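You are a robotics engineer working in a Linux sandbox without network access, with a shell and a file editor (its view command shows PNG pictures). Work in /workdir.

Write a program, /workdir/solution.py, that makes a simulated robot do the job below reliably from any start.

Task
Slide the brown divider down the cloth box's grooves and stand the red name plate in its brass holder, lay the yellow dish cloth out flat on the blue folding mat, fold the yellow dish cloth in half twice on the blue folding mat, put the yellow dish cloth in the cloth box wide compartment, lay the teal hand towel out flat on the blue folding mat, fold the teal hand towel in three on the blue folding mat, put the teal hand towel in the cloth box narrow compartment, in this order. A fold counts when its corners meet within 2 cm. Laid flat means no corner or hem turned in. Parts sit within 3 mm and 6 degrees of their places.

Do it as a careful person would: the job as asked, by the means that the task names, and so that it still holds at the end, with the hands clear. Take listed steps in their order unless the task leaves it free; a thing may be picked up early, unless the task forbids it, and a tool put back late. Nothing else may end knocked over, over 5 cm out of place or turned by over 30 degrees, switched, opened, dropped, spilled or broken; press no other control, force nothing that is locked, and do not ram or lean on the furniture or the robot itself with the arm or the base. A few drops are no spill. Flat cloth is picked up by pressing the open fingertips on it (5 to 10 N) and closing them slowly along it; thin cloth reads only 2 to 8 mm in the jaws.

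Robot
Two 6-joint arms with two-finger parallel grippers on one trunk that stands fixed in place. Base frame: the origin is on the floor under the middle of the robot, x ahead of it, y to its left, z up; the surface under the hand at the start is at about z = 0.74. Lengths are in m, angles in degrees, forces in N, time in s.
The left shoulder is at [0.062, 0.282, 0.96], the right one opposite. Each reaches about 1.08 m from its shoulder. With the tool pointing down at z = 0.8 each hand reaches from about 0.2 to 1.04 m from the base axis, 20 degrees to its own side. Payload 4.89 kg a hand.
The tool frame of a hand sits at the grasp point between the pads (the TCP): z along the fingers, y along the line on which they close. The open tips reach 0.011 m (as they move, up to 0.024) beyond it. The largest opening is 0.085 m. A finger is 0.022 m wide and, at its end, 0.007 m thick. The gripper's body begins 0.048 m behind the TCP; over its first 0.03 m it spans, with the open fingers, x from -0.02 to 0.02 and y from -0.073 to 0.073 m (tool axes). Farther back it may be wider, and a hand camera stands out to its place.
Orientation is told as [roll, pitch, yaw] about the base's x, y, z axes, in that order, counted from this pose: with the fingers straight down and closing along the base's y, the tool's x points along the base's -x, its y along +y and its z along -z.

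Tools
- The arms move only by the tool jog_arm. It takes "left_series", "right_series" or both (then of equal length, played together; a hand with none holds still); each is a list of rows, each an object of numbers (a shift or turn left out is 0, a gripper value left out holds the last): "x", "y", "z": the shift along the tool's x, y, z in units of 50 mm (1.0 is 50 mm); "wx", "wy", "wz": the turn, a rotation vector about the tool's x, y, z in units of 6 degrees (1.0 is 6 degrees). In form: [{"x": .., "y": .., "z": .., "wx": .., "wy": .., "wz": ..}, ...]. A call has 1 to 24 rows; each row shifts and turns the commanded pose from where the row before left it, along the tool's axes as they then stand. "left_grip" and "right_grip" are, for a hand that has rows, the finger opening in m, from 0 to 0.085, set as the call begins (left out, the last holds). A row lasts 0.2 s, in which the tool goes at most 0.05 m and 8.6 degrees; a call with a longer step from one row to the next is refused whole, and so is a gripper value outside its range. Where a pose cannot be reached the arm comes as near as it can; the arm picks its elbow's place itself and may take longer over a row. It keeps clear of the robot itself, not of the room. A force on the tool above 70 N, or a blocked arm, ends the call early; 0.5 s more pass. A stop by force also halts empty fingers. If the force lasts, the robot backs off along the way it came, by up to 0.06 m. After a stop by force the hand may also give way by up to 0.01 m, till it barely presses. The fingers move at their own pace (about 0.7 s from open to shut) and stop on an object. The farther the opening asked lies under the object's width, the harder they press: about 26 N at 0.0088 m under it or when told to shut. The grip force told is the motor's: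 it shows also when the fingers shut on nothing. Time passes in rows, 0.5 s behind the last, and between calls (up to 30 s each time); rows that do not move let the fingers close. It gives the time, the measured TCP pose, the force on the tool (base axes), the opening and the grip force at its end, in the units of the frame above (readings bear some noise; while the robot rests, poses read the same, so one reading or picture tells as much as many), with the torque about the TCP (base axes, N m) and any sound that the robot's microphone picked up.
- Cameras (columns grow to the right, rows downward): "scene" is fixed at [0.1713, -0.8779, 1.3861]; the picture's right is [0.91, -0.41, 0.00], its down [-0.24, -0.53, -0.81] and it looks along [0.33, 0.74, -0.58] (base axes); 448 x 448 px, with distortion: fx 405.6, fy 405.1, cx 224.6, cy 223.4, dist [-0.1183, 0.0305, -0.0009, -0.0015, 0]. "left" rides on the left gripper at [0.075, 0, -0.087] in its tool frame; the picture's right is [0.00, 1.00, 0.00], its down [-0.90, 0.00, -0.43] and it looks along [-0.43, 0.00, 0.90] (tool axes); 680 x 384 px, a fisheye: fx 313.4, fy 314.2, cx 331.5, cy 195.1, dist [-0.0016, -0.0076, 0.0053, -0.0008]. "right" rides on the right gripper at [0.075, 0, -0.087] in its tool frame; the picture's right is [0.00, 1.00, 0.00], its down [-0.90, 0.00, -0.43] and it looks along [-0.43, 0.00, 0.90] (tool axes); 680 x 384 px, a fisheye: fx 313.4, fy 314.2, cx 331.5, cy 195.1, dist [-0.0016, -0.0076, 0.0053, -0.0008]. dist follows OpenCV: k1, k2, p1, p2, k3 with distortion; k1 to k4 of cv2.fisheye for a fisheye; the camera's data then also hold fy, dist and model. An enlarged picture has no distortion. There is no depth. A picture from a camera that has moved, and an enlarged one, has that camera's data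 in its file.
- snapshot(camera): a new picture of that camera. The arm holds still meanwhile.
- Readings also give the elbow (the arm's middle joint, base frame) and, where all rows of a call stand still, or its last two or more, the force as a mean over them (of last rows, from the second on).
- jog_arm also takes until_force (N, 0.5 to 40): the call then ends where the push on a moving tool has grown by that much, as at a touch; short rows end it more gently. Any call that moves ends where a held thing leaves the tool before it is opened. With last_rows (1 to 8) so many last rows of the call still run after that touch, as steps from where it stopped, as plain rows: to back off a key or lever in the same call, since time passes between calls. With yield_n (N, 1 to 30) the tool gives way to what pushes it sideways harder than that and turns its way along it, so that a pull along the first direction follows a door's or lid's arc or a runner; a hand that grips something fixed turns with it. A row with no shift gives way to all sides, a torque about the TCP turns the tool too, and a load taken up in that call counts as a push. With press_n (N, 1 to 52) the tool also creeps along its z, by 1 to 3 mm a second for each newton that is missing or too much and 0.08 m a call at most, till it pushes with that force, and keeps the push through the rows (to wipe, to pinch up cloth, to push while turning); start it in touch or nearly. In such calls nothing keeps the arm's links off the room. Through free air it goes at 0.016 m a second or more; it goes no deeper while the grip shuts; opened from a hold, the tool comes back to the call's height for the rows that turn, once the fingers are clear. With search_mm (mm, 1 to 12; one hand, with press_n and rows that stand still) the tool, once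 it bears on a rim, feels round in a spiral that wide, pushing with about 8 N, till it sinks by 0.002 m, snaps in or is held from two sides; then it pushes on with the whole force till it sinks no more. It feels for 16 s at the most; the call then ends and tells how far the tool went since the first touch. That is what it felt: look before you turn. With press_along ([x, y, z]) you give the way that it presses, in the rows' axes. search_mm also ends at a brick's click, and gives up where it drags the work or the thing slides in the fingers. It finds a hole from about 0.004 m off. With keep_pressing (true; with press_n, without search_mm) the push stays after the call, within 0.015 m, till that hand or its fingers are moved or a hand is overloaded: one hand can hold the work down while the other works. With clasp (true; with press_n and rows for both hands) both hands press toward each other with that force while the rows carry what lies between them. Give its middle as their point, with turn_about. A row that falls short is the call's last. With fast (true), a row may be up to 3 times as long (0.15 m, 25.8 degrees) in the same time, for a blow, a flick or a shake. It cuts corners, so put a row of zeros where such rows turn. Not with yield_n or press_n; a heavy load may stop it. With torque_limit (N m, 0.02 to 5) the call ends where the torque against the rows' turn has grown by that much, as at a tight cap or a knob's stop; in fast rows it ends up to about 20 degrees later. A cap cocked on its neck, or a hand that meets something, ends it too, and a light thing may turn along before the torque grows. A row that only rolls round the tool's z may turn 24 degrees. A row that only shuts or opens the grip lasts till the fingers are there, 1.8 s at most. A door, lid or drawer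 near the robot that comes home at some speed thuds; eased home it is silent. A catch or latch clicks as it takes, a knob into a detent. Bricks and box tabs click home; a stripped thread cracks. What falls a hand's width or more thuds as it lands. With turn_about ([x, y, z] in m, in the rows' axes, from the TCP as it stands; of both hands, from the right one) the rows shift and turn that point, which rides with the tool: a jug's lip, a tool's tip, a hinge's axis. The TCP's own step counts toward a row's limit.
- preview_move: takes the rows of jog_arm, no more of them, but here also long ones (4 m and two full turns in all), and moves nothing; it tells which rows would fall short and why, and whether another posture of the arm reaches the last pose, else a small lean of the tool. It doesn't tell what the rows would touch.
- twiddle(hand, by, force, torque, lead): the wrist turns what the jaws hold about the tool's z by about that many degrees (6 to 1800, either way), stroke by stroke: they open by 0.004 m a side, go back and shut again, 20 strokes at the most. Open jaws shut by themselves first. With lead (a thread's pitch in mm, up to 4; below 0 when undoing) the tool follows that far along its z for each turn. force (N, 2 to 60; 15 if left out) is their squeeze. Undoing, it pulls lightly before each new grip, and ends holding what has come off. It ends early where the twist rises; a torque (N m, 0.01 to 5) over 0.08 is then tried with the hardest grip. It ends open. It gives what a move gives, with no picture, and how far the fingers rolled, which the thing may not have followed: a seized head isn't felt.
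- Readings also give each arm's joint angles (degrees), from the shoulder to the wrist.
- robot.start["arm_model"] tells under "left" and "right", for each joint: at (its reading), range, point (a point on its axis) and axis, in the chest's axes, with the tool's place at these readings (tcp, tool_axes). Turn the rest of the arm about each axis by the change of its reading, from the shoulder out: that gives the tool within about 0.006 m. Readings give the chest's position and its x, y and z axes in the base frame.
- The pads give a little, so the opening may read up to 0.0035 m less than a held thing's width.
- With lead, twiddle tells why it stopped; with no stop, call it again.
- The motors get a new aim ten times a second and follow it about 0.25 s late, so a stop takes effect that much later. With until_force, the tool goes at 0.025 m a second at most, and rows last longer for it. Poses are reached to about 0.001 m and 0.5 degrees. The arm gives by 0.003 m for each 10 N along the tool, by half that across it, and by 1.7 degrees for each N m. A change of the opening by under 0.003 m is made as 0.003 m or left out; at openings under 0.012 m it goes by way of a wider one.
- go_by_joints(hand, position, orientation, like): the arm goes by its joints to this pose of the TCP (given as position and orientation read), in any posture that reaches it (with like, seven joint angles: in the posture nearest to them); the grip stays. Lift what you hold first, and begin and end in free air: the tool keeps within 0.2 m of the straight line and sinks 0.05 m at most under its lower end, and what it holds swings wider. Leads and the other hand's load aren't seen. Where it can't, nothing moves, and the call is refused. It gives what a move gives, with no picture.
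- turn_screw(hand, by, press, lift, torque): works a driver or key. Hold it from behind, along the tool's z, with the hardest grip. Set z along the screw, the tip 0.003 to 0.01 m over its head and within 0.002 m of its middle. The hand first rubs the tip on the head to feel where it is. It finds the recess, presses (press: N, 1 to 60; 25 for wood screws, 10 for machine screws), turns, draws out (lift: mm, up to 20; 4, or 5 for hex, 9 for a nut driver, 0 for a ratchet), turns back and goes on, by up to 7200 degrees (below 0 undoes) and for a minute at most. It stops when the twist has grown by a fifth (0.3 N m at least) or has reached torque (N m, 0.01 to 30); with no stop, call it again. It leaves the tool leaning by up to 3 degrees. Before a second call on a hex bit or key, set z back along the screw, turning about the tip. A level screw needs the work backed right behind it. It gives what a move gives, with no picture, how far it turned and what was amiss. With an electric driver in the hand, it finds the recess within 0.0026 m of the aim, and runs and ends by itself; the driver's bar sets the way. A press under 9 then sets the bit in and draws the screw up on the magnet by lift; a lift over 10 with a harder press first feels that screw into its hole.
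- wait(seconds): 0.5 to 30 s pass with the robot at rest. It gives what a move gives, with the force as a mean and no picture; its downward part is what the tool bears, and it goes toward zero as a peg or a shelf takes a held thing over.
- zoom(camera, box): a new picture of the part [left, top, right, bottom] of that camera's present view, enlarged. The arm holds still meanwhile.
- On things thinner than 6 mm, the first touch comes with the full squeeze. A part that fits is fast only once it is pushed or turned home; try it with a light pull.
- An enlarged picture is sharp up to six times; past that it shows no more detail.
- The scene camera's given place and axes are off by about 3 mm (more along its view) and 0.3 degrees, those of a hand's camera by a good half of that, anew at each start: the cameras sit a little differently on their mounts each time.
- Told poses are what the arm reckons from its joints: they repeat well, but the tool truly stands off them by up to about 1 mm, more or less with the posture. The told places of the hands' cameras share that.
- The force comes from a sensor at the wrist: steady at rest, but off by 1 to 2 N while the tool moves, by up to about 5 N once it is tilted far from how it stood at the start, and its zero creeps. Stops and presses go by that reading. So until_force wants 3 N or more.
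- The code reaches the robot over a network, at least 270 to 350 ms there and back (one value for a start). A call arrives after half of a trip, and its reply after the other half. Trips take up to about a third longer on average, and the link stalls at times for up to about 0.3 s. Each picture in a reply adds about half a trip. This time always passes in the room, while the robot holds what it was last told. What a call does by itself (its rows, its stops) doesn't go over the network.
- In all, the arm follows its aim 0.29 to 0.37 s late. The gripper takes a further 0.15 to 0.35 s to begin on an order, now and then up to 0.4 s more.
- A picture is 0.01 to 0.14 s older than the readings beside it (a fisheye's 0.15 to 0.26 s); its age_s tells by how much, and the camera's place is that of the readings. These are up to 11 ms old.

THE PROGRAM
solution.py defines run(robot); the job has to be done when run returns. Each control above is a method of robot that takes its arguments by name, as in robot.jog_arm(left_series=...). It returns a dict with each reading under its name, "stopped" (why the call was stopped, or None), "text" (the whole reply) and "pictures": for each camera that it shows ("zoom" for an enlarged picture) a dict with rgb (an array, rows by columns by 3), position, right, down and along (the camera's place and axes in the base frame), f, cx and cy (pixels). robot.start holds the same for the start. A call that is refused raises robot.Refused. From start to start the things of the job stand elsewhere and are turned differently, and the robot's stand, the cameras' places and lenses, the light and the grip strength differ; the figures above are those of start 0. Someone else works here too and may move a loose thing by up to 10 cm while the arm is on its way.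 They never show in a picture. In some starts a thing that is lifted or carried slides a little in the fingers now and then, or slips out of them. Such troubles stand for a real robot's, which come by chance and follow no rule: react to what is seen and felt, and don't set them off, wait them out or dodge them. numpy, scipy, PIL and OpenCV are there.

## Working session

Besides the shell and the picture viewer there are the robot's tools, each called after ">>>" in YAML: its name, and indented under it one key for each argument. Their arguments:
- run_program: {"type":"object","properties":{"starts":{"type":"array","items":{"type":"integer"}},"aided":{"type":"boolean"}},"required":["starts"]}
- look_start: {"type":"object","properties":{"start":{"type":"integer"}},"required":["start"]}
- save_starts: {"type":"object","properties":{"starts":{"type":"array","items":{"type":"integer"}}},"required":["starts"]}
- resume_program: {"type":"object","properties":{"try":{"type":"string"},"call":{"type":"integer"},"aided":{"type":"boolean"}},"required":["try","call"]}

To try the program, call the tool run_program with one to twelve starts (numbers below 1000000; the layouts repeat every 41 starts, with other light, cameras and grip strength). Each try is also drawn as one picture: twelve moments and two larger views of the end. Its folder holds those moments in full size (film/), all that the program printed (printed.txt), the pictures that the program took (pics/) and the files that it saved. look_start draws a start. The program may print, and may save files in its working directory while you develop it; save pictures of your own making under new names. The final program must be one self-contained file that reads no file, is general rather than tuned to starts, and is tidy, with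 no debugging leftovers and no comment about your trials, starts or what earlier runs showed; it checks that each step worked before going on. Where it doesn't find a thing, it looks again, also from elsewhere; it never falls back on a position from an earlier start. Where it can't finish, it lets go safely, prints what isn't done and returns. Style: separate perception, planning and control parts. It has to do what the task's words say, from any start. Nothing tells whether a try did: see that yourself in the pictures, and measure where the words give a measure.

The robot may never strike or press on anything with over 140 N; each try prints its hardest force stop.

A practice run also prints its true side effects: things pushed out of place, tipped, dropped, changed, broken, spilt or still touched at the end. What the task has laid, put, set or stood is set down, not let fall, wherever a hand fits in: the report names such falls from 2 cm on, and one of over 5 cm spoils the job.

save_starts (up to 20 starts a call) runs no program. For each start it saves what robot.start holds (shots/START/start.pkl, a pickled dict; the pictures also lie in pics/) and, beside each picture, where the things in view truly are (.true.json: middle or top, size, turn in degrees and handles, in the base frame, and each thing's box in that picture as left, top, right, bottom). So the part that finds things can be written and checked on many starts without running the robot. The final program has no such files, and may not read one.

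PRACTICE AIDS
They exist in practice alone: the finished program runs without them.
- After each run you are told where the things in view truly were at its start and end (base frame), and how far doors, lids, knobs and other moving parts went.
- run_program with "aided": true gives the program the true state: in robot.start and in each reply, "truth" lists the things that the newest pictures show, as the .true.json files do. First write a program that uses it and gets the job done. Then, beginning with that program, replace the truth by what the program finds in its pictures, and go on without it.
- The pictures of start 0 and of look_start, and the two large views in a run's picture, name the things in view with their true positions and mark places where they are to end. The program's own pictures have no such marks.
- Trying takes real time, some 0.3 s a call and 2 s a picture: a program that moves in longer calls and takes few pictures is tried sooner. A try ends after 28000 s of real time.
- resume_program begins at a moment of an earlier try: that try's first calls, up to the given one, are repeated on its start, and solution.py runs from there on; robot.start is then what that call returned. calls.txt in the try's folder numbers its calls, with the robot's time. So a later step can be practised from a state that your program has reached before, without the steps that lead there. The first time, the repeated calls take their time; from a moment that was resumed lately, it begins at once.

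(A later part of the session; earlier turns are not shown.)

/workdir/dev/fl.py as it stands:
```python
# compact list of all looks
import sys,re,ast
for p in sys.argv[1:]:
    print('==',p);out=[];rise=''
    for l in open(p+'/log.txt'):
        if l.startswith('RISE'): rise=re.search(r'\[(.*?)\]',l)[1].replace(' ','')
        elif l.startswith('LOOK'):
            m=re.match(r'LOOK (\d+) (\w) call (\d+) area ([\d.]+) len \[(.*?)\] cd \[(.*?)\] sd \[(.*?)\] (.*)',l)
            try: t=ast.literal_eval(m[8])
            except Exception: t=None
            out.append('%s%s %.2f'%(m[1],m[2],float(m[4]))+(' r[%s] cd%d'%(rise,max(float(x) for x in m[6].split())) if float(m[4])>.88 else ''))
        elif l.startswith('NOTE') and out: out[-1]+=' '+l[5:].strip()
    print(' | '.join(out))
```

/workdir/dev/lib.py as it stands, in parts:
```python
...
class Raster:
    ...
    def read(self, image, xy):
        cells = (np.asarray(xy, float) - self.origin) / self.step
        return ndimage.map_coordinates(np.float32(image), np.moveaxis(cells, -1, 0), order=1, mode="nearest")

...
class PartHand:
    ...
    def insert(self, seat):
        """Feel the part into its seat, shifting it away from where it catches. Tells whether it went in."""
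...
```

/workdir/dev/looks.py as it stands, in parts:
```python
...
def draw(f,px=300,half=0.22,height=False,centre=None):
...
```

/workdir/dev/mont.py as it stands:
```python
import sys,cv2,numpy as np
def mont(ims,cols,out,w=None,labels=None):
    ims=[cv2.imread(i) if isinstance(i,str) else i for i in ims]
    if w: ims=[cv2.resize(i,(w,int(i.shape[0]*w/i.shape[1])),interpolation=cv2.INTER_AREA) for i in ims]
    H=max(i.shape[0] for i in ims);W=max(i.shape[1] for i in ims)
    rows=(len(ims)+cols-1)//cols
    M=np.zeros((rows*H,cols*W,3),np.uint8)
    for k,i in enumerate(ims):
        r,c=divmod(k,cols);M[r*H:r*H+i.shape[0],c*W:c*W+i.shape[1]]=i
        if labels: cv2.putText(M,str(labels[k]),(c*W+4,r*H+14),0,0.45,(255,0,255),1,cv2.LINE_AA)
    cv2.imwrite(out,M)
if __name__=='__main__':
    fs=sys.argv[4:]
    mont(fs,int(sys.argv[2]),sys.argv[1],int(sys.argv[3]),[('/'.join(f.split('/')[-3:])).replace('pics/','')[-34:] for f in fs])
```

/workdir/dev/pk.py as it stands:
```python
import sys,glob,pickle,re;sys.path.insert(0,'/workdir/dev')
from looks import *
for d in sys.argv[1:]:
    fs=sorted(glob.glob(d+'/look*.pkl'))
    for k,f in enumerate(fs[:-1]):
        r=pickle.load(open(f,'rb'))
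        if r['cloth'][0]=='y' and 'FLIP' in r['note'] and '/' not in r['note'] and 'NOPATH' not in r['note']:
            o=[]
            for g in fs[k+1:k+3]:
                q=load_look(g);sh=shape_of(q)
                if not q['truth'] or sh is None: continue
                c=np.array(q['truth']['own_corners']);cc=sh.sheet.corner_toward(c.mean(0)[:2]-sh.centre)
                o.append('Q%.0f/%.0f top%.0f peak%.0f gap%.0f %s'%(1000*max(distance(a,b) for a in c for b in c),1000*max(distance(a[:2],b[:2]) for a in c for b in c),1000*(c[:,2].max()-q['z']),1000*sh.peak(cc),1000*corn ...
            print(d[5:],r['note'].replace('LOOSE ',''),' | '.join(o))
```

>>> run_program:
  starts: [17,3,33,36,30,35,19,23,38,39,37,6]
  aided: true

```text
start 17: the program ran to its end; ended at 599 s after 273 calls; force stops 0; side effects: none; picture: runs/076_start17/film.png
truly, at the start (base frame, m): brown divider middle [0.89, -0.248, 0.768], turned -91.0 degrees; red name plate middle [0.95, -0.248, 0.781], turned -91.0 degrees; yellow dish cloth middle [0.609, 0.177, 0.758], its own corners [[0.587, 0.185, 0.741], [0.597, 0.119, 0.741], [0.644, 0.171, 0.741], [0.604, 0.275, 0.742]], 25% lying open; blue folding mat top [0.67, -0.13, 0.742], turned -90.0 degrees; cloth box wide compartment top [0.737, -0.48, 0.746], turned -90.0 degrees; teal hand towel middle [0.86, 0.166, 0.755], its own corners [[0.894, 0.255, 0.765], [0.931, 0.177, 0.741], [0.938, 0.064, 0.741], [0.764, 0.152, 0.741]], 38% lying open; cloth box narrow compartment top [0.583, -0.48, 0.746], turned -90.0 degrees; cloth box middle [0.685, -0.48, 0.758], turned -90.0 degrees
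truly, at the end (base frame, m): brown divider middle [0.89, -0.248, 0.768], turned -91.0 degrees; red name plate middle [0.95, -0.248, 0.781], turned -91.0 degrees; yellow dish cloth middle [0.673, -0.138, 0.744], its own corners [[0.808, 0.005, 0.749], [0.531, 0.003, 0.743], [0.531, -0.283, 0.75], [0.817, -0.279, 0.747]], 99% lying open; blue folding mat top [0.67, -0.13, 0.742], turned -90.0 degrees; cloth box wide compartment top [0.737, -0.48, 0.746], turned -90.0 degrees; teal hand towel middle [0.86, 0.166, 0.755], its own corners [[0.894, 0.255, 0.765], [0.931, 0.177, 0.741], [0.938, 0.064, 0.741], [0.764, 0.152, 0.741]], 38% lying open; cloth box narrow compartment top [0.583, -0.48, 0.746], turned -90.0 degrees; slotted rest middle [0.92, -0.248, 0.749], turned -91.0 degrees
FAILED

start 3: the program ran to its end; ended at 631 s after 284 calls; force stops 0; side effects: none; picture: runs/076_start3/film.png
truly, at the start (base frame, m): brown divider middle [0.828, -0.113, 0.768], turned -93.0 degrees; red name plate middle [0.888, -0.116, 0.781], turned -93.0 degrees; yellow dish cloth middle [0.572, 0.214, 0.756], its own corners [[0.544, 0.204, 0.741], [0.568, 0.14, 0.741], [0.624, 0.221, 0.741], [0.513, 0.308, 0.741]], 29% lying open; blue folding mat top [0.62, -0.13, 0.742], turned -90.0 degrees; cloth box wide compartment top [0.687, -0.48, 0.746], turned -90.0 degrees; teal hand towel middle [0.795, 0.177, 0.755], its own corners [[0.855, 0.257, 0.754], [0.864, 0.179, 0.741], [0.845, 0.062, 0.747], [0.692, 0.166, 0.741]], 36% lying open; cloth box narrow compartment top [0.533, -0.48, 0.746], turned -90.0 degrees; cloth box middle [0.635, -0.48, 0.758], turned -90.0 degrees; slotted rest middle [0.858, -0.114, 0.749], turned -93.0 degrees
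truly, at the end (base frame, m): brown divider middle [0.827, -0.113, 0.768], turned -92.0 degrees; red name plate middle [0.888, -0.116, 0.781], turned -93.0 degrees; yellow dish cloth middle [0.621, -0.057, 0.746], its own corners [[0.484, 0.008, 0.758], [0.48, 0.005, 0.746], [0.758, 0.01, 0.743], [0.76, 0.015, 0.756]], 49% lying open; blue folding mat top [0.62, -0.13, 0.742], turned -90.0 degrees; cloth box wide compartment top [0.687, -0.48, 0.746], turned -90.0 degrees; teal hand towel middle [0.795, 0.177, 0.755], its own corners [[0.855, 0.257, 0.754], [0.864, 0.179, 0.741], [0.845, 0.062, 0.747], [0.692, 0.166, 0.741]], 36% lying open; cloth box narrow compartment top [0.533, -0.48, 0.746], turned -90.0 degrees; slotted rest middle [0.858, -0.114, 0.749], turned -93.0 degrees
truly, parts that move: broom cupboard door turns from 0 (shut) to 108 (open) degrees: 0 at the start, 0 to 0 on the way, 0 at the end
FAILED

start 33: the program ran to its end; ended at 559 s after 258 calls; force stops 0; side effects: none; picture: runs/076_start33/film.png
truly, at the start (base frame, m): brown divider middle [0.861, -0.098, 0.768], turned -98.0 degrees; red name plate middle [0.92, -0.106, 0.781], turned -98.0 degrees; yellow dish cloth middle [0.569, 0.257, 0.757], its own corners [[0.548, 0.251, 0.741], [0.546, 0.188, 0.741], [0.644, 0.246, 0.741], [0.546, 0.357, 0.741]], 23% lying open; blue folding mat top [0.62, -0.03, 0.742], turned -90.0 degrees; cloth box wide compartment top [0.687, -0.38, 0.746], turned -90.0 degrees; teal hand towel middle [0.805, 0.305, 0.752], its own corners [[0.848, 0.397, 0.758], [0.876, 0.312, 0.741], [0.87, 0.188, 0.743], [0.71, 0.241, 0.742]], 39% lying open; cloth box narrow compartment top [0.533, -0.38, 0.746], turned -90.0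 degrees; cloth box middle [0.635, -0.38, 0.758], turned -90.0 degrees; slotted rest middle [0.891, -0.102, 0.749], turned -98.0 degrees
truly, at the end (base frame, m): brown divider middle [0.861, -0.098, 0.768], turned -98.0 degrees; red name plate middle [0.92, -0.106, 0.781], turned -98.0 degrees; yellow dish cloth middle [0.688, -0.406, 0.752], its own corners [[0.753, -0.334, 0.747], [0.753, -0.338, 0.756], [0.749, -0.335, 0.759], [0.745, -0.348, 0.771]], 24% lying open; blue folding mat top [0.62, -0.03, 0.742], turned -90.0 degrees; cloth box wide compartment top [0.688, -0.38, 0.746], turned -90.0 degrees; teal hand towel middle [0.805, 0.305, 0.752], its own corners [[0.848, 0.397, 0.758], [0.876, 0.312, 0.741], [0.87, 0.188, 0.743], [0.71, 0.241, 0.742]], 39% lying open; cloth box narrow compartment top [0.534, -0.38, 0.746], turned -90.0 degrees; cloth box middle [0.635, -0.38, 0.758], turned -90.0 degrees; slotted rest middle [0.891, -0.102, 0.749], turned -98.0 degrees
truly, parts that move: number thirty-four staff locker door turns from 0 (shut) to 92 (open) degrees: 0 at the start, 0 to 0 on the way, 0 at the end
FAILED

start 36: the program ran to its end; ended at 621 s after 311 calls; force stops 0; side effects: none; picture: runs/076_start36/film.png
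truly, at the start (base frame, m): brown divider middle [0.887, -0.209, 0.768], turned -102.0 degrees; red name plate middle [0.946, -0.222, 0.781], turned -102.0 degrees; yellow dish cloth middle [0.592, 0.241, 0.759], its own corners [[0.567, 0.231, 0.741], [0.58, 0.168, 0.741], [0.662, 0.22, 0.741], [0.569, 0.342, 0.741]], 26% lying open; blue folding mat top [0.62, -0.13, 0.742], turned -90.0 degrees; cloth box wide compartment top [0.688, -0.48, 0.746], turned -90.0 degrees; teal hand towel middle [0.8, 0.16, 0.754], its own corners [[0.846, 0.248, 0.758], [0.877, 0.18, 0.741], [0.874, 0.055, 0.745], [0.678, 0.122, 0.742]], 42% lying open; cloth box narrow compartment top [0.534, -0.48, 0.746], turned -90.0 degrees; cloth box middle [0.635, -0.48, 0.758], turned -90.0 degrees
truly, at the end (base frame, m): brown divider middle [0.887, -0.209, 0.768], turned -102.0 degrees; red name plate middle [0.946, -0.222, 0.781], turned -102.0 degrees; yellow dish cloth middle [0.559, -0.067, 0.746], its own corners [[0.715, 0.042, 0.743], [0.491, -0.022, 0.755], [0.48, -0.251, 0.743], [0.498, -0.004, 0.754]], 51% lying open; blue folding mat top [0.62, -0.13, 0.742], turned -90.0 degrees; cloth box wide compartment top [0.688, -0.48, 0.746], turned -90.0 degrees; teal hand towel middle [0.8, 0.16, 0.754], its own corners [[0.846, 0.248, 0.758], [0.877, 0.18, 0.741], [0.874, 0.055, 0.745], [0.678, 0.122, 0.742]], 42% lying open; cloth box narrow compartment top [0.534, -0.48, 0.746], turned -90.0 degrees
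truly, parts that move: broom cupboard door turns from 0 (shut) to 108 (open) degrees: 0 at the start, 0 to 0 on the way, 0 at the end; number thirty-four staff locker door turns from 0 (shut) to 92 (open) degrees: 0 at the start, 0 to 0 on the way, 0 at the end
FAILED

start 30: the program ran to its end; ended at 585 s after 269 calls; force stops 0; side effects: none; picture: runs/076_start30/film.png
truly, at the start (base frame, m): brown divider middle [0.928, -0.149, 0.768], turned -99.0 degrees; red name plate middle [0.987, -0.159, 0.781], turned -99.0 degrees; yellow dish cloth middle [0.595, 0.253, 0.759], its own corners [[0.579, 0.255, 0.741], [0.567, 0.187, 0.745], [0.667, 0.246, 0.741], [0.579, 0.357, 0.741]], 21% lying open; blue folding mat top [0.67, -0.08, 0.742], turned -90.0 degrees; cloth box wide compartment top [0.737, -0.43, 0.746], turned -90.0 degrees; teal hand towel middle [0.863, 0.221, 0.754], its own corners [[0.897, 0.315, 0.763], [0.935, 0.244, 0.741], [0.939, 0.112, 0.741], [0.764, 0.2, 0.741]], 39% lying open; cloth box narrow compartment top [0.583, -0.43, 0.746], turned -90.0 degrees; cloth box middle [0.685, -0.43, 0.758], turned -90.0 degrees
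truly, at the end (base frame, m): brown divider middle [0.928, -0.149, 0.768], turned -99.0 degrees; red name plate middle [0.987, -0.159, 0.781], turned -99.0 degrees; yellow dish cloth middle [0.65, -0.086, 0.744], its own corners [[0.514, 0.036, 0.76], [0.518, -0.235, 0.749], [0.797, -0.221, 0.75], [0.779, 0.055, 0.743]], 99% lying open; blue folding mat top [0.67, -0.08, 0.742], turned -90.0 degrees; cloth box wide compartment top [0.737, -0.43, 0.746], turned -90.0 degrees; teal hand towel middle [0.863, 0.221, 0.754], its own corners [[0.897, 0.315, 0.763], [0.935, 0.244, 0.741], [0.939, 0.112, 0.741], [0.764, 0.2, 0.741]], 39% lying open; cloth box narrow compartment top [0.583, -0.43, 0.746], turned -90.0 degrees
truly, parts that move: broom cupboard door turns from 0 (shut) to 108 (open) degrees: 0 at the start, 0 to 0 on the way, 0 at the end
FAILED

start 35: the program ran to its end; ended at 613 s after 293 calls; force stops 0; side effects: none; picture: runs/076_start35/film.png
truly, at the start (base frame, m): brown divider middle [0.793, -0.173, 0.768], turned -108.0 degrees; red name plate middle [0.85, -0.191, 0.781], turned -108.0 degrees; yellow dish cloth middle [0.455, 0.345, 0.758], its own corners [[0.431, 0.34, 0.742], [0.461, 0.269, 0.746], [0.531, 0.342, 0.741], [0.387, 0.414, 0.742]], 26% lying open; blue folding mat top [0.52, -0.03, 0.742], turned -90.0 degrees; cloth box wide compartment top [0.588, -0.38, 0.746], turned -90.0 degrees; teal hand towel middle [0.675, 0.277, 0.752], its own corners [[0.659, 0.411, 0.741], [0.749, 0.295, 0.741], [0.752, 0.161, 0.745], [0.595, 0.272, 0.741]], 42% lying open; cloth box narrow compartment top [0.434, -0.38, 0.746], turned -90.0 degrees; cloth box middle [0.535, -0.38, 0.758], turned -90.0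 degrees; slotted rest middle [0.822, -0.182, 0.749], turned -108.0 degrees
truly, at the end (base frame, m): brown divider middle [0.793, -0.173, 0.768], turned -108.0 degrees; red name plate middle [0.85, -0.191, 0.781], turned -108.0 degrees; yellow dish cloth middle [0.459, -0.06, 0.747], its own corners [[0.384, 0.13, 0.756], [0.494, -0.127, 0.755], [0.478, -0.231, 0.741], [0.613, -0.013, 0.752]], 66% lying open; blue folding mat top [0.52, -0.03, 0.742], turned -90.0 degrees; cloth box wide compartment top [0.588, -0.38, 0.746], turned -90.0 degrees; teal hand towel middle [0.676, 0.277, 0.752], its own corners [[0.659, 0.411, 0.741], [0.749, 0.295, 0.741], [0.756, 0.164, 0.745], [0.595, 0.272, 0.741]], 43% lying open; cloth box narrow compartment top [0.434, -0.38, 0.746], turned -90.0 degrees; cloth box middle [0.535, -0.38, 0.758], turned -90.0 degrees
truly, parts that move: broom cupboard door turns from 0 (shut) to 108 (open) degrees: 0 at the start, 0 to 0 on the way, 0 at the end
FAILED

start 19: the program ran to its end; ended at 573 s after 279 calls; force stops 0; side effects: none; picture: runs/076_start19/film.png
truly, at the start (base frame, m): brown divider middle [0.815, -0.09, 0.768], turned -91.0 degrees; red name plate middle [0.875, -0.091, 0.781], turned -91.0 degrees; yellow dish cloth middle [0.509, 0.323, 0.761], its own corners [[0.496, 0.329, 0.741], [0.492, 0.257, 0.745], [0.576, 0.318, 0.741], [0.483, 0.413, 0.741]], 19% lying open; blue folding mat top [0.57, 0.02, 0.742], turned -90.0 degrees; cloth box wide compartment top [0.638, -0.33, 0.746], turned -90.0 degrees; teal hand towel middle [0.765, 0.322, 0.754], its own corners [[0.836, 0.384, 0.76], [0.82, 0.293, 0.741], [0.764, 0.197, 0.742], [0.678, 0.358, 0.741]], 35%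 lying open; cloth box narrow compartment top [0.484, -0.33, 0.746], turned -90.0 degrees; cloth box middle [0.585, -0.33, 0.758], turned -90.0 degrees; slotted rest middle [0.845, -0.091, 0.749], turned -91.0 degrees
truly, at the end (base frame, m): brown divider middle [0.815, -0.09, 0.768], turned -91.0 degrees; red name plate middle [0.875, -0.091, 0.781], turned -91.0 degrees; yellow dish cloth middle [0.68, 0.044, 0.752], its own corners [[0.677, 0.177, 0.743], [0.708, 0.118, 0.763], [0.745, -0.126, 0.746], [0.541, 0.009, 0.756]], 46% lying open; blue folding mat top [0.57, 0.02, 0.742], turned -90.0 degrees; cloth box wide compartment top [0.638, -0.33, 0.746], turned -90.0 degrees; teal hand towel middle [0.765, 0.322, 0.754], its own corners [[0.836, 0.384, 0.76], [0.82, 0.293, 0.741], [0.762, 0.197, 0.741], [0.678, 0.358, 0.741]], 35% lying open; cloth box narrow compartment top [0.484, -0.33, 0.746], turned -90.0 degrees; slotted rest middle [0.845, -0.091, 0.749], turned -91.0 degrees; cloth box middle [0.585, -0.33, 0.758], turned -90.0 degrees
FAILED

start 23: the program ran to its end; ended at 681 s after 321 calls; force stops 0; side effects: none; picture: runs/076_start23/film.png
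truly, at the start (base frame, m): brown divider middle [0.85, -0.161, 0.768], turned -82.0 degrees; red name plate middle [0.91, -0.153, 0.781], turned -82.0 degrees; yellow dish cloth middle [0.539, 0.176, 0.76], its own corners [[0.512, 0.187, 0.741], [0.521, 0.106, 0.741], [0.595, 0.177, 0.742], [0.498, 0.27, 0.741]], 25% lying open; blue folding mat top [0.62, -0.13, 0.742], turned -90.0 degrees; cloth box wide compartment top [0.687, -0.48, 0.746], turned -90.0 degrees; teal hand towel middle [0.738, 0.227, 0.753], its own corners [[0.802, 0.298, 0.767], [0.808, 0.206, 0.741], [0.782, 0.111, 0.741], [0.615, 0.209, 0.743]], 41% lying open; cloth box narrow compartment top [0.533, -0.48, 0.746], turned -90.0 degrees; cloth box middle [0.635, -0.48, 0.758], turned -90.0 degrees; slotted rest middle [0.88, -0.157, 0.749], turned -82.0 degrees
truly, at the end (base frame, m): brown divider middle [0.848, -0.16, 0.768], turned -82.0 degrees; red name plate middle [0.91, -0.153, 0.781], turned -82.0 degrees; yellow dish cloth middle [0.664, -0.028, 0.752], its own corners [[0.681, -0.183, 0.75], [0.629, -0.134, 0.755], [0.652, 0.063, 0.743], [0.645, 0.034, 0.749]], 33% lying open; blue folding mat top [0.62, -0.13, 0.742], turned -90.0 degrees; cloth box wide compartment top [0.687, -0.48, 0.746], turned -90.0 degrees; teal hand towel middle [0.71, 0.214, 0.756], its own corners [[0.716, 0.327, 0.744], [0.709, 0.144, 0.756], [0.638, 0.25, 0.741], [0.695, 0.122, 0.763]], 29% lying open; cloth box narrow compartment top [0.533, -0.48, 0.746], turned -90.0 degrees; slotted rest middle [0.88, -0.157, 0.749], turned -82.0 degrees
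truly, parts that move: broom cupboard door turns from 0 (shut) to 108 (open) degrees: 0 at the start, 0 to 0 on the way, 0 at the end
FAILED

start 38: the program ran to its end; ended at 579 s after 270 calls; force stops 0; side effects: none; picture: runs/076_start38/film.png
truly, at the start (base frame, m): brown divider middle [0.925, -0.118, 0.768], turned -100.0 degrees; red name plate middle [0.984, -0.128, 0.781], turned -100.0 degrees; yellow dish cloth middle [0.599, 0.296, 0.758], its own corners [[0.57, 0.301, 0.741], [0.612, 0.22, 0.743], [0.679, 0.287, 0.741], [0.561, 0.398, 0.741]], 25% lying open; blue folding mat top [0.67, -0.03, 0.742], turned -90.0 degrees; cloth box wide compartment top [0.737, -0.38, 0.746], turned -90.0 degrees; teal hand towel middle [0.845, 0.238, 0.755], its own corners [[0.887, 0.325, 0.754], [0.91, 0.252, 0.741], [0.912, 0.129, 0.749], [0.763, 0.225, 0.741]], 34% lying open; cloth box narrow compartment top [0.583, -0.38, 0.746], turned -90.0 degrees; cloth box middle [0.685, -0.38, 0.758], turned -90.0 degrees
truly, at the end (base frame, m): brown divider middle [0.925, -0.118, 0.768], turned -100.0 degrees; red name plate middle [0.984, -0.128, 0.781], turned -100.0 degrees; yellow dish cloth middle [0.673, -0.054, 0.745], its own corners [[0.543, -0.199, 0.753], [0.554, 0.05, 0.743], [0.809, 0.097, 0.748], [0.816, -0.174, 0.743]], 94% lying open; blue folding mat top [0.67, -0.03, 0.742], turned -90.0 degrees; cloth box wide compartment top [0.737, -0.38, 0.746], turned -90.0 degrees; teal hand towel middle [0.845, 0.238, 0.755], its own corners [[0.887, 0.325, 0.754], [0.91, 0.252, 0.741], [0.912, 0.129, 0.749], [0.763, 0.225, 0.741]], 34% lying open; cloth box narrow compartment top [0.583, -0.38, 0.746], turned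 -90.0 degrees
truly, parts that move: broom cupboard door turns from 0 (shut) to 108 (open) degrees: 0 at the start, 0 to 0 on the way, 0 at the end
FAILED

start 39: the program ran to its end; ended at 374 s after 181 calls; force stops 0; side effects: none; picture: runs/076_start39/film.png
truly, at the start (base frame, m): brown divider middle [0.75, -0.135, 0.768], turned -82.0 degrees; red name plate middle [0.81, -0.127, 0.781], turned -82.0 degrees; yellow dish cloth middle [0.45, 0.318, 0.759], its own corners [[0.428, 0.309, 0.741], [0.441, 0.247, 0.748], [0.521, 0.299, 0.741], [0.418, 0.417, 0.741]], 26% lying open; blue folding mat top [0.52, 0.02, 0.742], turned -90.0 degrees; cloth box wide compartment top [0.587, -0.33, 0.746], turned -90.0 degrees; teal hand towel middle [0.689, 0.327, 0.754], its own corners [[0.752, 0.4, 0.762], [0.758, 0.313, 0.741], [0.727, 0.2, 0.745], [0.569, 0.311, 0.745]], 41% lying open; cloth box narrow compartment top [0.433, -0.33, 0.746], turned -90.0 degrees; cloth box middle [0.535, -0.33, 0.758], turned -90.0 degrees; slotted rest middle [0.78, -0.131, 0.749], turned -82.0 degrees
truly, at the end (base frame, m): brown divider middle [0.75, -0.135, 0.768], turned -82.0 degrees; red name plate middle [0.81, -0.127, 0.781], turned -82.0 degrees; yellow dish cloth middle [0.587, -0.348, 0.75], its own corners [[0.654, -0.279, 0.763], [0.652, -0.274, 0.756], [0.645, -0.273, 0.749], [0.648, -0.276, 0.749]], 26% lying open; blue folding mat top [0.52, 0.02, 0.742], turned -90.0 degrees; cloth box wide compartment top [0.588, -0.33, 0.746], turned -90.0 degrees; teal hand towel middle [0.689, 0.327, 0.754], its own corners [[0.752, 0.4, 0.762], [0.758, 0.313, 0.741], [0.727, 0.2, 0.745], [0.569, 0.311, 0.745]], 41% lying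 open; cloth box narrow compartment top [0.434, -0.33, 0.746], turned -90.0 degrees; cloth box middle [0.535, -0.33, 0.758], turned -90.0 degrees; slotted rest middle [0.78, -0.131, 0.749], turned -82.0 degrees
truly, parts that move: number thirty-four staff locker door turns from 0 (shut) to 92 (open) degrees: 0 at the start, 0 to 0 on the way, 0 at the end
DONE

start 37: the program ran to its end; ended at 594 s after 285 calls; force stops 0; side effects: none; picture: runs/076_start37/film.png
truly, at the start (base frame, m): brown divider middle [0.829, -0.148, 0.768], turned -112.0 degrees; red name plate middle [0.885, -0.171, 0.781], turned -112.0 degrees; yellow dish cloth middle [0.519, 0.191, 0.758], its own corners [[0.501, 0.224, 0.741], [0.504, 0.132, 0.741], [0.566, 0.193, 0.741], [0.52, 0.311, 0.747]], 28% lying open; blue folding mat top [0.57, -0.08, 0.742], turned -90.0 degrees; cloth box wide compartment top [0.638, -0.43, 0.746], turned -90.0 degrees; teal hand towel middle [0.728, 0.248, 0.752], its own corners [[0.7, 0.384, 0.741], [0.804, 0.283, 0.741], [0.828, 0.169, 0.748], [0.626, 0.161, 0.743]], 49% lying open; cloth box narrow compartment top [0.484, -0.43, 0.746], turned -90.0 degrees; cloth box middle [0.585, -0.43, 0.758], turned -90.0 degrees; slotted rest middle [0.857, -0.16, 0.749], turned -112.0 degrees
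truly, at the end (base frame, m): brown divider middle [0.829, -0.148, 0.768], turned -112.0 degrees; red name plate middle [0.885, -0.171, 0.781], turned -112.0 degrees; yellow dish cloth middle [0.551, -0.114, 0.75], its own corners [[0.579, -0.016, 0.745], [0.546, -0.229, 0.745], [0.704, -0.029, 0.746], [0.541, -0.243, 0.756]], 38% lying open; blue folding mat top [0.57, -0.08, 0.742], turned -90.0 degrees; cloth box wide compartment top [0.638, -0.43, 0.746], turned -90.0 degrees; teal hand towel middle [0.728, 0.248, 0.752], its own corners [[0.7, 0.384, 0.741], [0.804, 0.283, 0.741], [0.828, 0.169, 0.748], [0.626, 0.161, 0.743]], 49% lying open; cloth box narrow compartment top [0.484, -0.43, 0.746], turned -90.0 degrees; slotted rest middle [0.857, -0.16, 0.749], turned -112.0 degrees; cloth box middle [0.585, -0.43, 0.758], turned -90.0 degrees
FAILED

start 6: the program ran to its end; ended at 755 s after 363 calls; force stops 0; side effects: none; picture: runs/076_start6/film.png
truly, at the start (base frame, m): brown divider middle [0.74, 0.042, 0.768], turned -84.0 degrees; red name plate middle [0.799, 0.048, 0.781], turned -84.0 degrees; yellow dish cloth middle [0.456, 0.366, 0.758], its own corners [[0.431, 0.367, 0.741], [0.398, 0.309, 0.744], [0.526, 0.342, 0.741], [0.437, 0.468, 0.741]], 28% lying open; blue folding mat top [0.52, 0.02, 0.742], turned -90.0 degrees; cloth box wide compartment top [0.587, -0.33, 0.746], turned -90.0 degrees; teal hand towel middle [0.69, 0.371, 0.754], its own corners [[0.748, 0.451, 0.75], [0.767, 0.38, 0.741], [0.745, 0.255, 0.751], [0.575, 0.345, 0.741]], 39% lying open; cloth box narrow compartment top [0.433, -0.33, 0.746], turned -90.0 degrees; cloth box middle [0.535, -0.33, 0.758], turned -90.0 degrees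; slotted rest middle [0.77, 0.045, 0.749], turned -84.0 degrees
truly, at the end (base frame, m): brown divider middle [0.74, 0.042, 0.768], turned -84.0 degrees; red name plate middle [0.799, 0.048, 0.781], turned -84.0 degrees; yellow dish cloth middle [0.458, 0.1, 0.748], its own corners [[0.371, 0.155, 0.749], [0.547, 0.177, 0.743], [0.364, 0.136, 0.752], [0.371, 0.159, 0.751]], 33% lying open; blue folding mat top [0.52, 0.02, 0.742], turned -90.0 degrees; cloth box wide compartment top [0.587, -0.33, 0.746], turned -90.0 degrees; teal hand towel middle [0.69, 0.371, 0.754], its own corners [[0.748, 0.451, 0.75], [0.767, 0.38, 0.741], [0.745, 0.255, 0.751], [0.575, 0.345, 0.741]], 39% lying open; cloth box narrow compartment top [0.433, -0.33, 0.746], turned -90.0 degrees; cloth box middle [0.535, -0.33, 0.758], turned -90.0 degrees; slotted rest middle [0.77, 0.045, 0.749], turned -84.0 degrees
truly, parts that move: broom cupboard door turns from 0 (shut) to 108 (open) degrees: 0 at the start, 0 to 0 on the way, 0 at the end
FAILED
```

```bash
cd /workdir; python3 dev/fl.py runs/076*; python3 dev/pk.py runs/076*
```

```text
== runs/076_start17
0y 0.23 l2.9/r2.9 l1.6/r3.6 | 1y 0.74 l2.9/r2.3 l1.6/r1.6 | 2y 1.02 r[6,1,2,3] cd3 PRE FLIP l2.9/r3.9 l1.6/r8.1 | 3y 0.49 UNFOLD r2.9 r0.8 | 4y 0.29 l3.9/r6.0 l2.1/r3.9 | 5y 0.48 l3.6/r8.1 l2.3/r3.6 | 6y 0.84 l3.1/r3.9 l2.9/r1.6 | 7y 0.96 r[1,9,3,10] cd13 s l1.3 | 8y 0.99 r[1,9,3,3] cd8 l9.6/r3.6 l4.4/r1.6 | 9y 1.00 r[3,4,8,2] cd5
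== runs/076_start19
0y 0.16 l3.6 l1.5 | 1y 0.48 l4.8/r4.4 !LOST | 2y 0.36 l4.8/r2.7 l2.4/r6.5 | 3y 0.58 l2.7/r3.2 l2.0/r1.5 | 4y 0.95 r[0,6,2,3] cd5 FIX FIX | 5y 0.97 r[2,3,3,6] cd4 FIX FIX | 6y 0.97 r[3,4,1,0] cd3 PRE FLIP l3.2/r4.1 l8.0/r1.5 | 7y 0.49 FLIP l6.0 l2.4 | 8y 0.24 UNFOLD r1.5 r1.5 | 9y 0.38 l6.0/r5.3 l6.5/r2.7 | 10y 0.44
== runs/076_start23
0y 0.23 | 1y 0.23 l9.0/r3.8 l1.9/r9.9 | 2y 0.52 | 3t 0.18 CLEAR r2.9 | 4y 0.31 l3.2/r2.9 l3.2/r9.6 | 5y 0.50 | 6t 0.28 CLEAR r2.9 | 7y 0.42 l4.5/r6.7 l3.8/r6.1 | 8y 0.41 | 9t 0.39 CLEAR r3.5 | 10y 0.26 l3.2/r5.8 l4.5/r2.9 | 11y 0.61 | 12t 0.40 CLEAR r5.1 | 13y 0.69 l2.9/r7.0 l3.5/r3.2 | 14y 0.57 | 15t 0.38 CLEAR r4.5 | 16y 0.30
== runs/076_start3
0y 0.26 l2.5/r3.6 l1.7/r3.6 | 1y 0.73 l4.5/r2.8 l1.7/r1.7 | 2y 1.00 r[4,2,7,4] cd7 PRE FLIP l2.5/r3.6 l1.7/r1.7 | 3y 0.49 FLIP l6.4 l2.5 | 4y 0.24 UNFOLD r2.5 r1.7 | 5y 0.29 l2.8/r3.9 l2.0/r2.5 | 6y 0.72 l2.8/r2.8 l2.8/r1.7 | 7y 0.98 r[5,7,7,3] cd7 l2.8/r2.8 l1.7/r1.7 | 8y 1.01 r[5,5,4,5] cd3 PRE FLIP l2.8/r2.5 l2.0/r2.0 | 9y 0.49
== runs/076_start30
0y 0.18 | 1y 0.18 l2.7/r5.6 l0.0/r6.0 | 2y 0.21 l5.2/r3.2 l3.2/r2.0 | 3y 0.28 l2.4/r2.7 l2.7/r3.6 | 4y 0.48 l2.7/r4.8 l2.4/r2.4 | 5y 0.56 l2.7/r3.2 l1.6/r5.6 | 6y 0.77 l2.4/r2.4 l1.6/r2.7 | 7y 0.99 r[7,7,9,0] cd12 s r1.6 | 8y 0.99 r[6,10,7,3] cd9 l3.6/r2.7 l4.0/r2.0 | 9y 0.95 r[10,6,6,8] cd11 s l1.6 | 10y 0.97 r[11,6,5,5] cd14 s r1.6 | 11y 0.99 r[7,7,4,8] cd12
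== runs/076_start33
0y 0.20 l3.1/r3.5 l1.6/r3.1 | 1y 0.27 l4.7/r3.9 l2.7/r2.3 | 2y 0.19 l4.3/r10.5 l3.5/r0.0 | 3y 0.64 l2.7/r3.9 l2.7/r1.6 | 4y 0.77 l4.3/r2.7 l1.6/r1.6 | 5y 0.98 r[5,6,6,1] cd8 PRE FLIP l3.1/r2.3 l2.3/r2.0 | 6y 0.49 FLIP l3.1 l4.3 | 7y 0.24 STOW r5.5 | 8y 0.21
== runs/076_start35
0y 0.22 l10.9/r4.1 !LOST | 1y 0.34 l3.7/r2.7 l4.4/r1.7 | 2y 0.99 r[1,2,13,2] cd13 s l2.0 | 3y 1.01 r[2,3,6,3] cd10 PRE FLIP l2.7/r2.7 l1.7/r1.7 | 4y 0.51 FLIP l3.1 l1.7 | 5y 0.25 UNFOLD r2.7 r2.0 | 6y 0.42 | 7y 0.42 l4.1/r4.1 l1.7/r3.7 | 8y 0.28 l3.7/r4.1 l0.0/r2.7 | 9y 0.31 r4.1 r2.7 | 10y 0.33 l2.4/r2.7 l1.7/r9.2 | 11y 0.63
== runs/076_start36
0y 0.23 !PINCH | 1y 0.23 l8.4 l3.6 | 2y 0.39 l4.0/r3.2 l4.0/r1.6 | 3y 0.62 l0.0/r3.6 l3.6 l0.0/r1.6 | 4y 0.99 r[1,3,12,-1] cd7 FIX | 5y 0.99 r[1,6,6,-2] cd3 PRE FLIP l2.4/r3.6 l1.6/r1.6 | 6y 0.49 FLIP l3.6 l1.6 | 7y 0.25 STOW r3.2 | 8y 0.25 UNFOLD r2.8 r2.0 | 9y 0.35 l2.8/r3.6 l2.4/r1.6 | 10y 0.41 l4.0/r3.2 l4.0/r2.0 | 11y 0.48
== runs/076_start37
0y 0.24 l8.0/r3.2 l0.0/r6.0 | 1y 0.25 l2.4/r2.8 l2.4/r1.6 | 2y 0.86 l2.4/r2.8 l1.6/r1.6 | 3y 1.01 r[8,1,4,1] cd5 PRE FLIP l2.8/r2.8 l1.6/r1.6 | 4y 0.50 FLIP l4.8 l2.8 | 5y 0.25 UNFOLD r2.4 r2.0 | 6y 0.55 l2.8/r2.4 l2.0/r2.8 | 7y 0.46 l4.4/r2.8 l3.6/r1.6 | 8y 0.45 r4.0 r10.4 | 9y 0.35
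== runs/076_start38
0y 0.22 | 1y 0.22 l2.8 l1.5 | 2y 0.44 l3.6/r3.2 l7.6/r1.3 | 3y 0.54 l1.5/r2.8 | 4y 0.22 l4.8/r4.3 l3.6/r3.6 | 5y 0.57 l3.2/r8.8 l0.0/r8.0 | 6y 0.41 l3.6/r4.3 l6.9/r2.8 | 7y 0.91 r[14,17,2,12] cd15 s r2.0 | 8y 0.91 r[9,13,2,12] cd18 s l1.5 | 9y 0.95 r[11,15,3,13] cd14 l2.4/r3.2 l2.0/r3.6 | 10y 0.94 r[10,12,3,20] cd23 s r2.0 | 11y 0.94 r[5,6,2,16] cd21
== runs/076_start39
0y 0.23 | 1y 0.24 l2.4/r3.2 l2.0/r2.7 | 2y 0.74 l2.0/r4.4 l1.5/r1.5 | 3y 0.99 r[4,4,1,8] cd3 PRE FLIP l2.7/r2.4 l1.5/r4.4 | 4y 0.50 FLIP l6.0 l2.4 | 5y 0.25 STOW r6.8 | 6y 0.24
== runs/076_start6
0y 0.26 l2.3 l1.6 | 1y 0.61 l0.4/r4.0 l2.0 l2.0/r3.6 | 2y 1.00 r[0,8,10,2] cd11 l2.9/r2.3 l1.6/r1.6 | 3y 1.02 r[3,2,5,2] cd8 PRE FLIP l3.2/r3.6 l1.6/r2.3 | 4y 0.50 FLIP l3.2 l2.3 | 5y 0.24 UNFOLD r5.2 r2.3 | 6y 0.42 l3.2/r4.4 l2.0/r4.8 | 7y 0.35 l1.6/r2.3 l0.0/r4.4 | 8y 0.65 l2.9/r2.3 l2.0/r1.6 | 9y 0.96 r[2,3,7,6] cd20 s l1.6 | 10y 0.99 r[3,3,5,3] cd7 PRE FLIP l2.9/r2.3 l2.0/r2.0 | 11y 0.49 FLIP l3.2 l1.6 | 12y 0.31
076_start19 FLIP l6.0 l2.4  Q21/21 top17 peak16 gap16 UNFOLD r1.5 r1.5 | Q332/332 top15 peak18 gap439 l6.0/r5.3 l6.5/r
076_start3 FLIP l6.4 l2.5  Q31/9 top31 peak27 gap27 UNFOLD r2.5 r1.7 | Q214/214 top20 peak6 gap206 l2.8/r3.9 l2.0/r
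076_start33 FLIP l3.1 l4.3  Q21/21 top19 peak15 gap12 STOW r5.5  | Q29/16 top25 peak21 gap30 
076_start35 FLIP l3.1 l1.7  Q46/46 top12 peak12 gap34 UNFOLD r2.7 r2.0 | Q332/332 top27 peak34 gap382 
076_start36 FLIP l3.6 l1.6  Q45/45 top12 peak13 gap13 STOW r3.2  | Q38/38 top7 peak8 gap47 UNFOLD r2.8 r2.0
076_start37 FLIP l4.8 l2.8  Q15/9 top14 peak12 gap19 UNFOLD r2.4 r2.0 | Q264/262 top28 peak31 gap260 l2.8/r2.4 l2.0/r
076_start39 FLIP l6.0 l2.4  Q17/7 top19 peak18 gap11 STOW r6.8  | Q18/11 top17 peak18 gap12 
076_start6 FLIP l3.2 l2.3  Q51/51 top8 peak15 gap40 UNFOLD r5.2 r2.3 | Q257/257 top36 peak15 gap223 l3.2/r4.4 l2.0/r
076_start6 FLIP l3.2 l1.6  Q188/188 top10 peak12 gap139 
```

```bash
cd /workdir && cat > /tmp/pm.py <<'EOF'
import sys,re,glob;sys.path.insert(0,'/workdir/dev')
from looks import *
ims=[]
for d in sorted(glob.glob('runs/076*')):
    L=open(d+'/log.txt').read().split('NOTE PRE')
    for pre,seg in list(zip(L,L[1:]))[:1]:
        n=int(re.findall(r'#(\d+) jog',seg.split('NOTE FLIP')[0])[-1])+1
        k=int(re.findall(r'LOOK (\d+)',pre)[-1])
        im=cv2.imread(d+'/shot%03d.jpg'%n);im=cv2.resize(im,(300,300))
        ims+=[im,draw(d+'/look_%02d.pkl'%(k+1),300,0.17,0.025)]
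        try: ims.append(draw(d+'/look_%02d.pkl'%(k+2),300,0.11))
        except Exception: ims.append(im*0)
mont(ims,6,'/tmp/m.png')
EOF
python3 /tmp/pm.py
```

```text
(no output)
```

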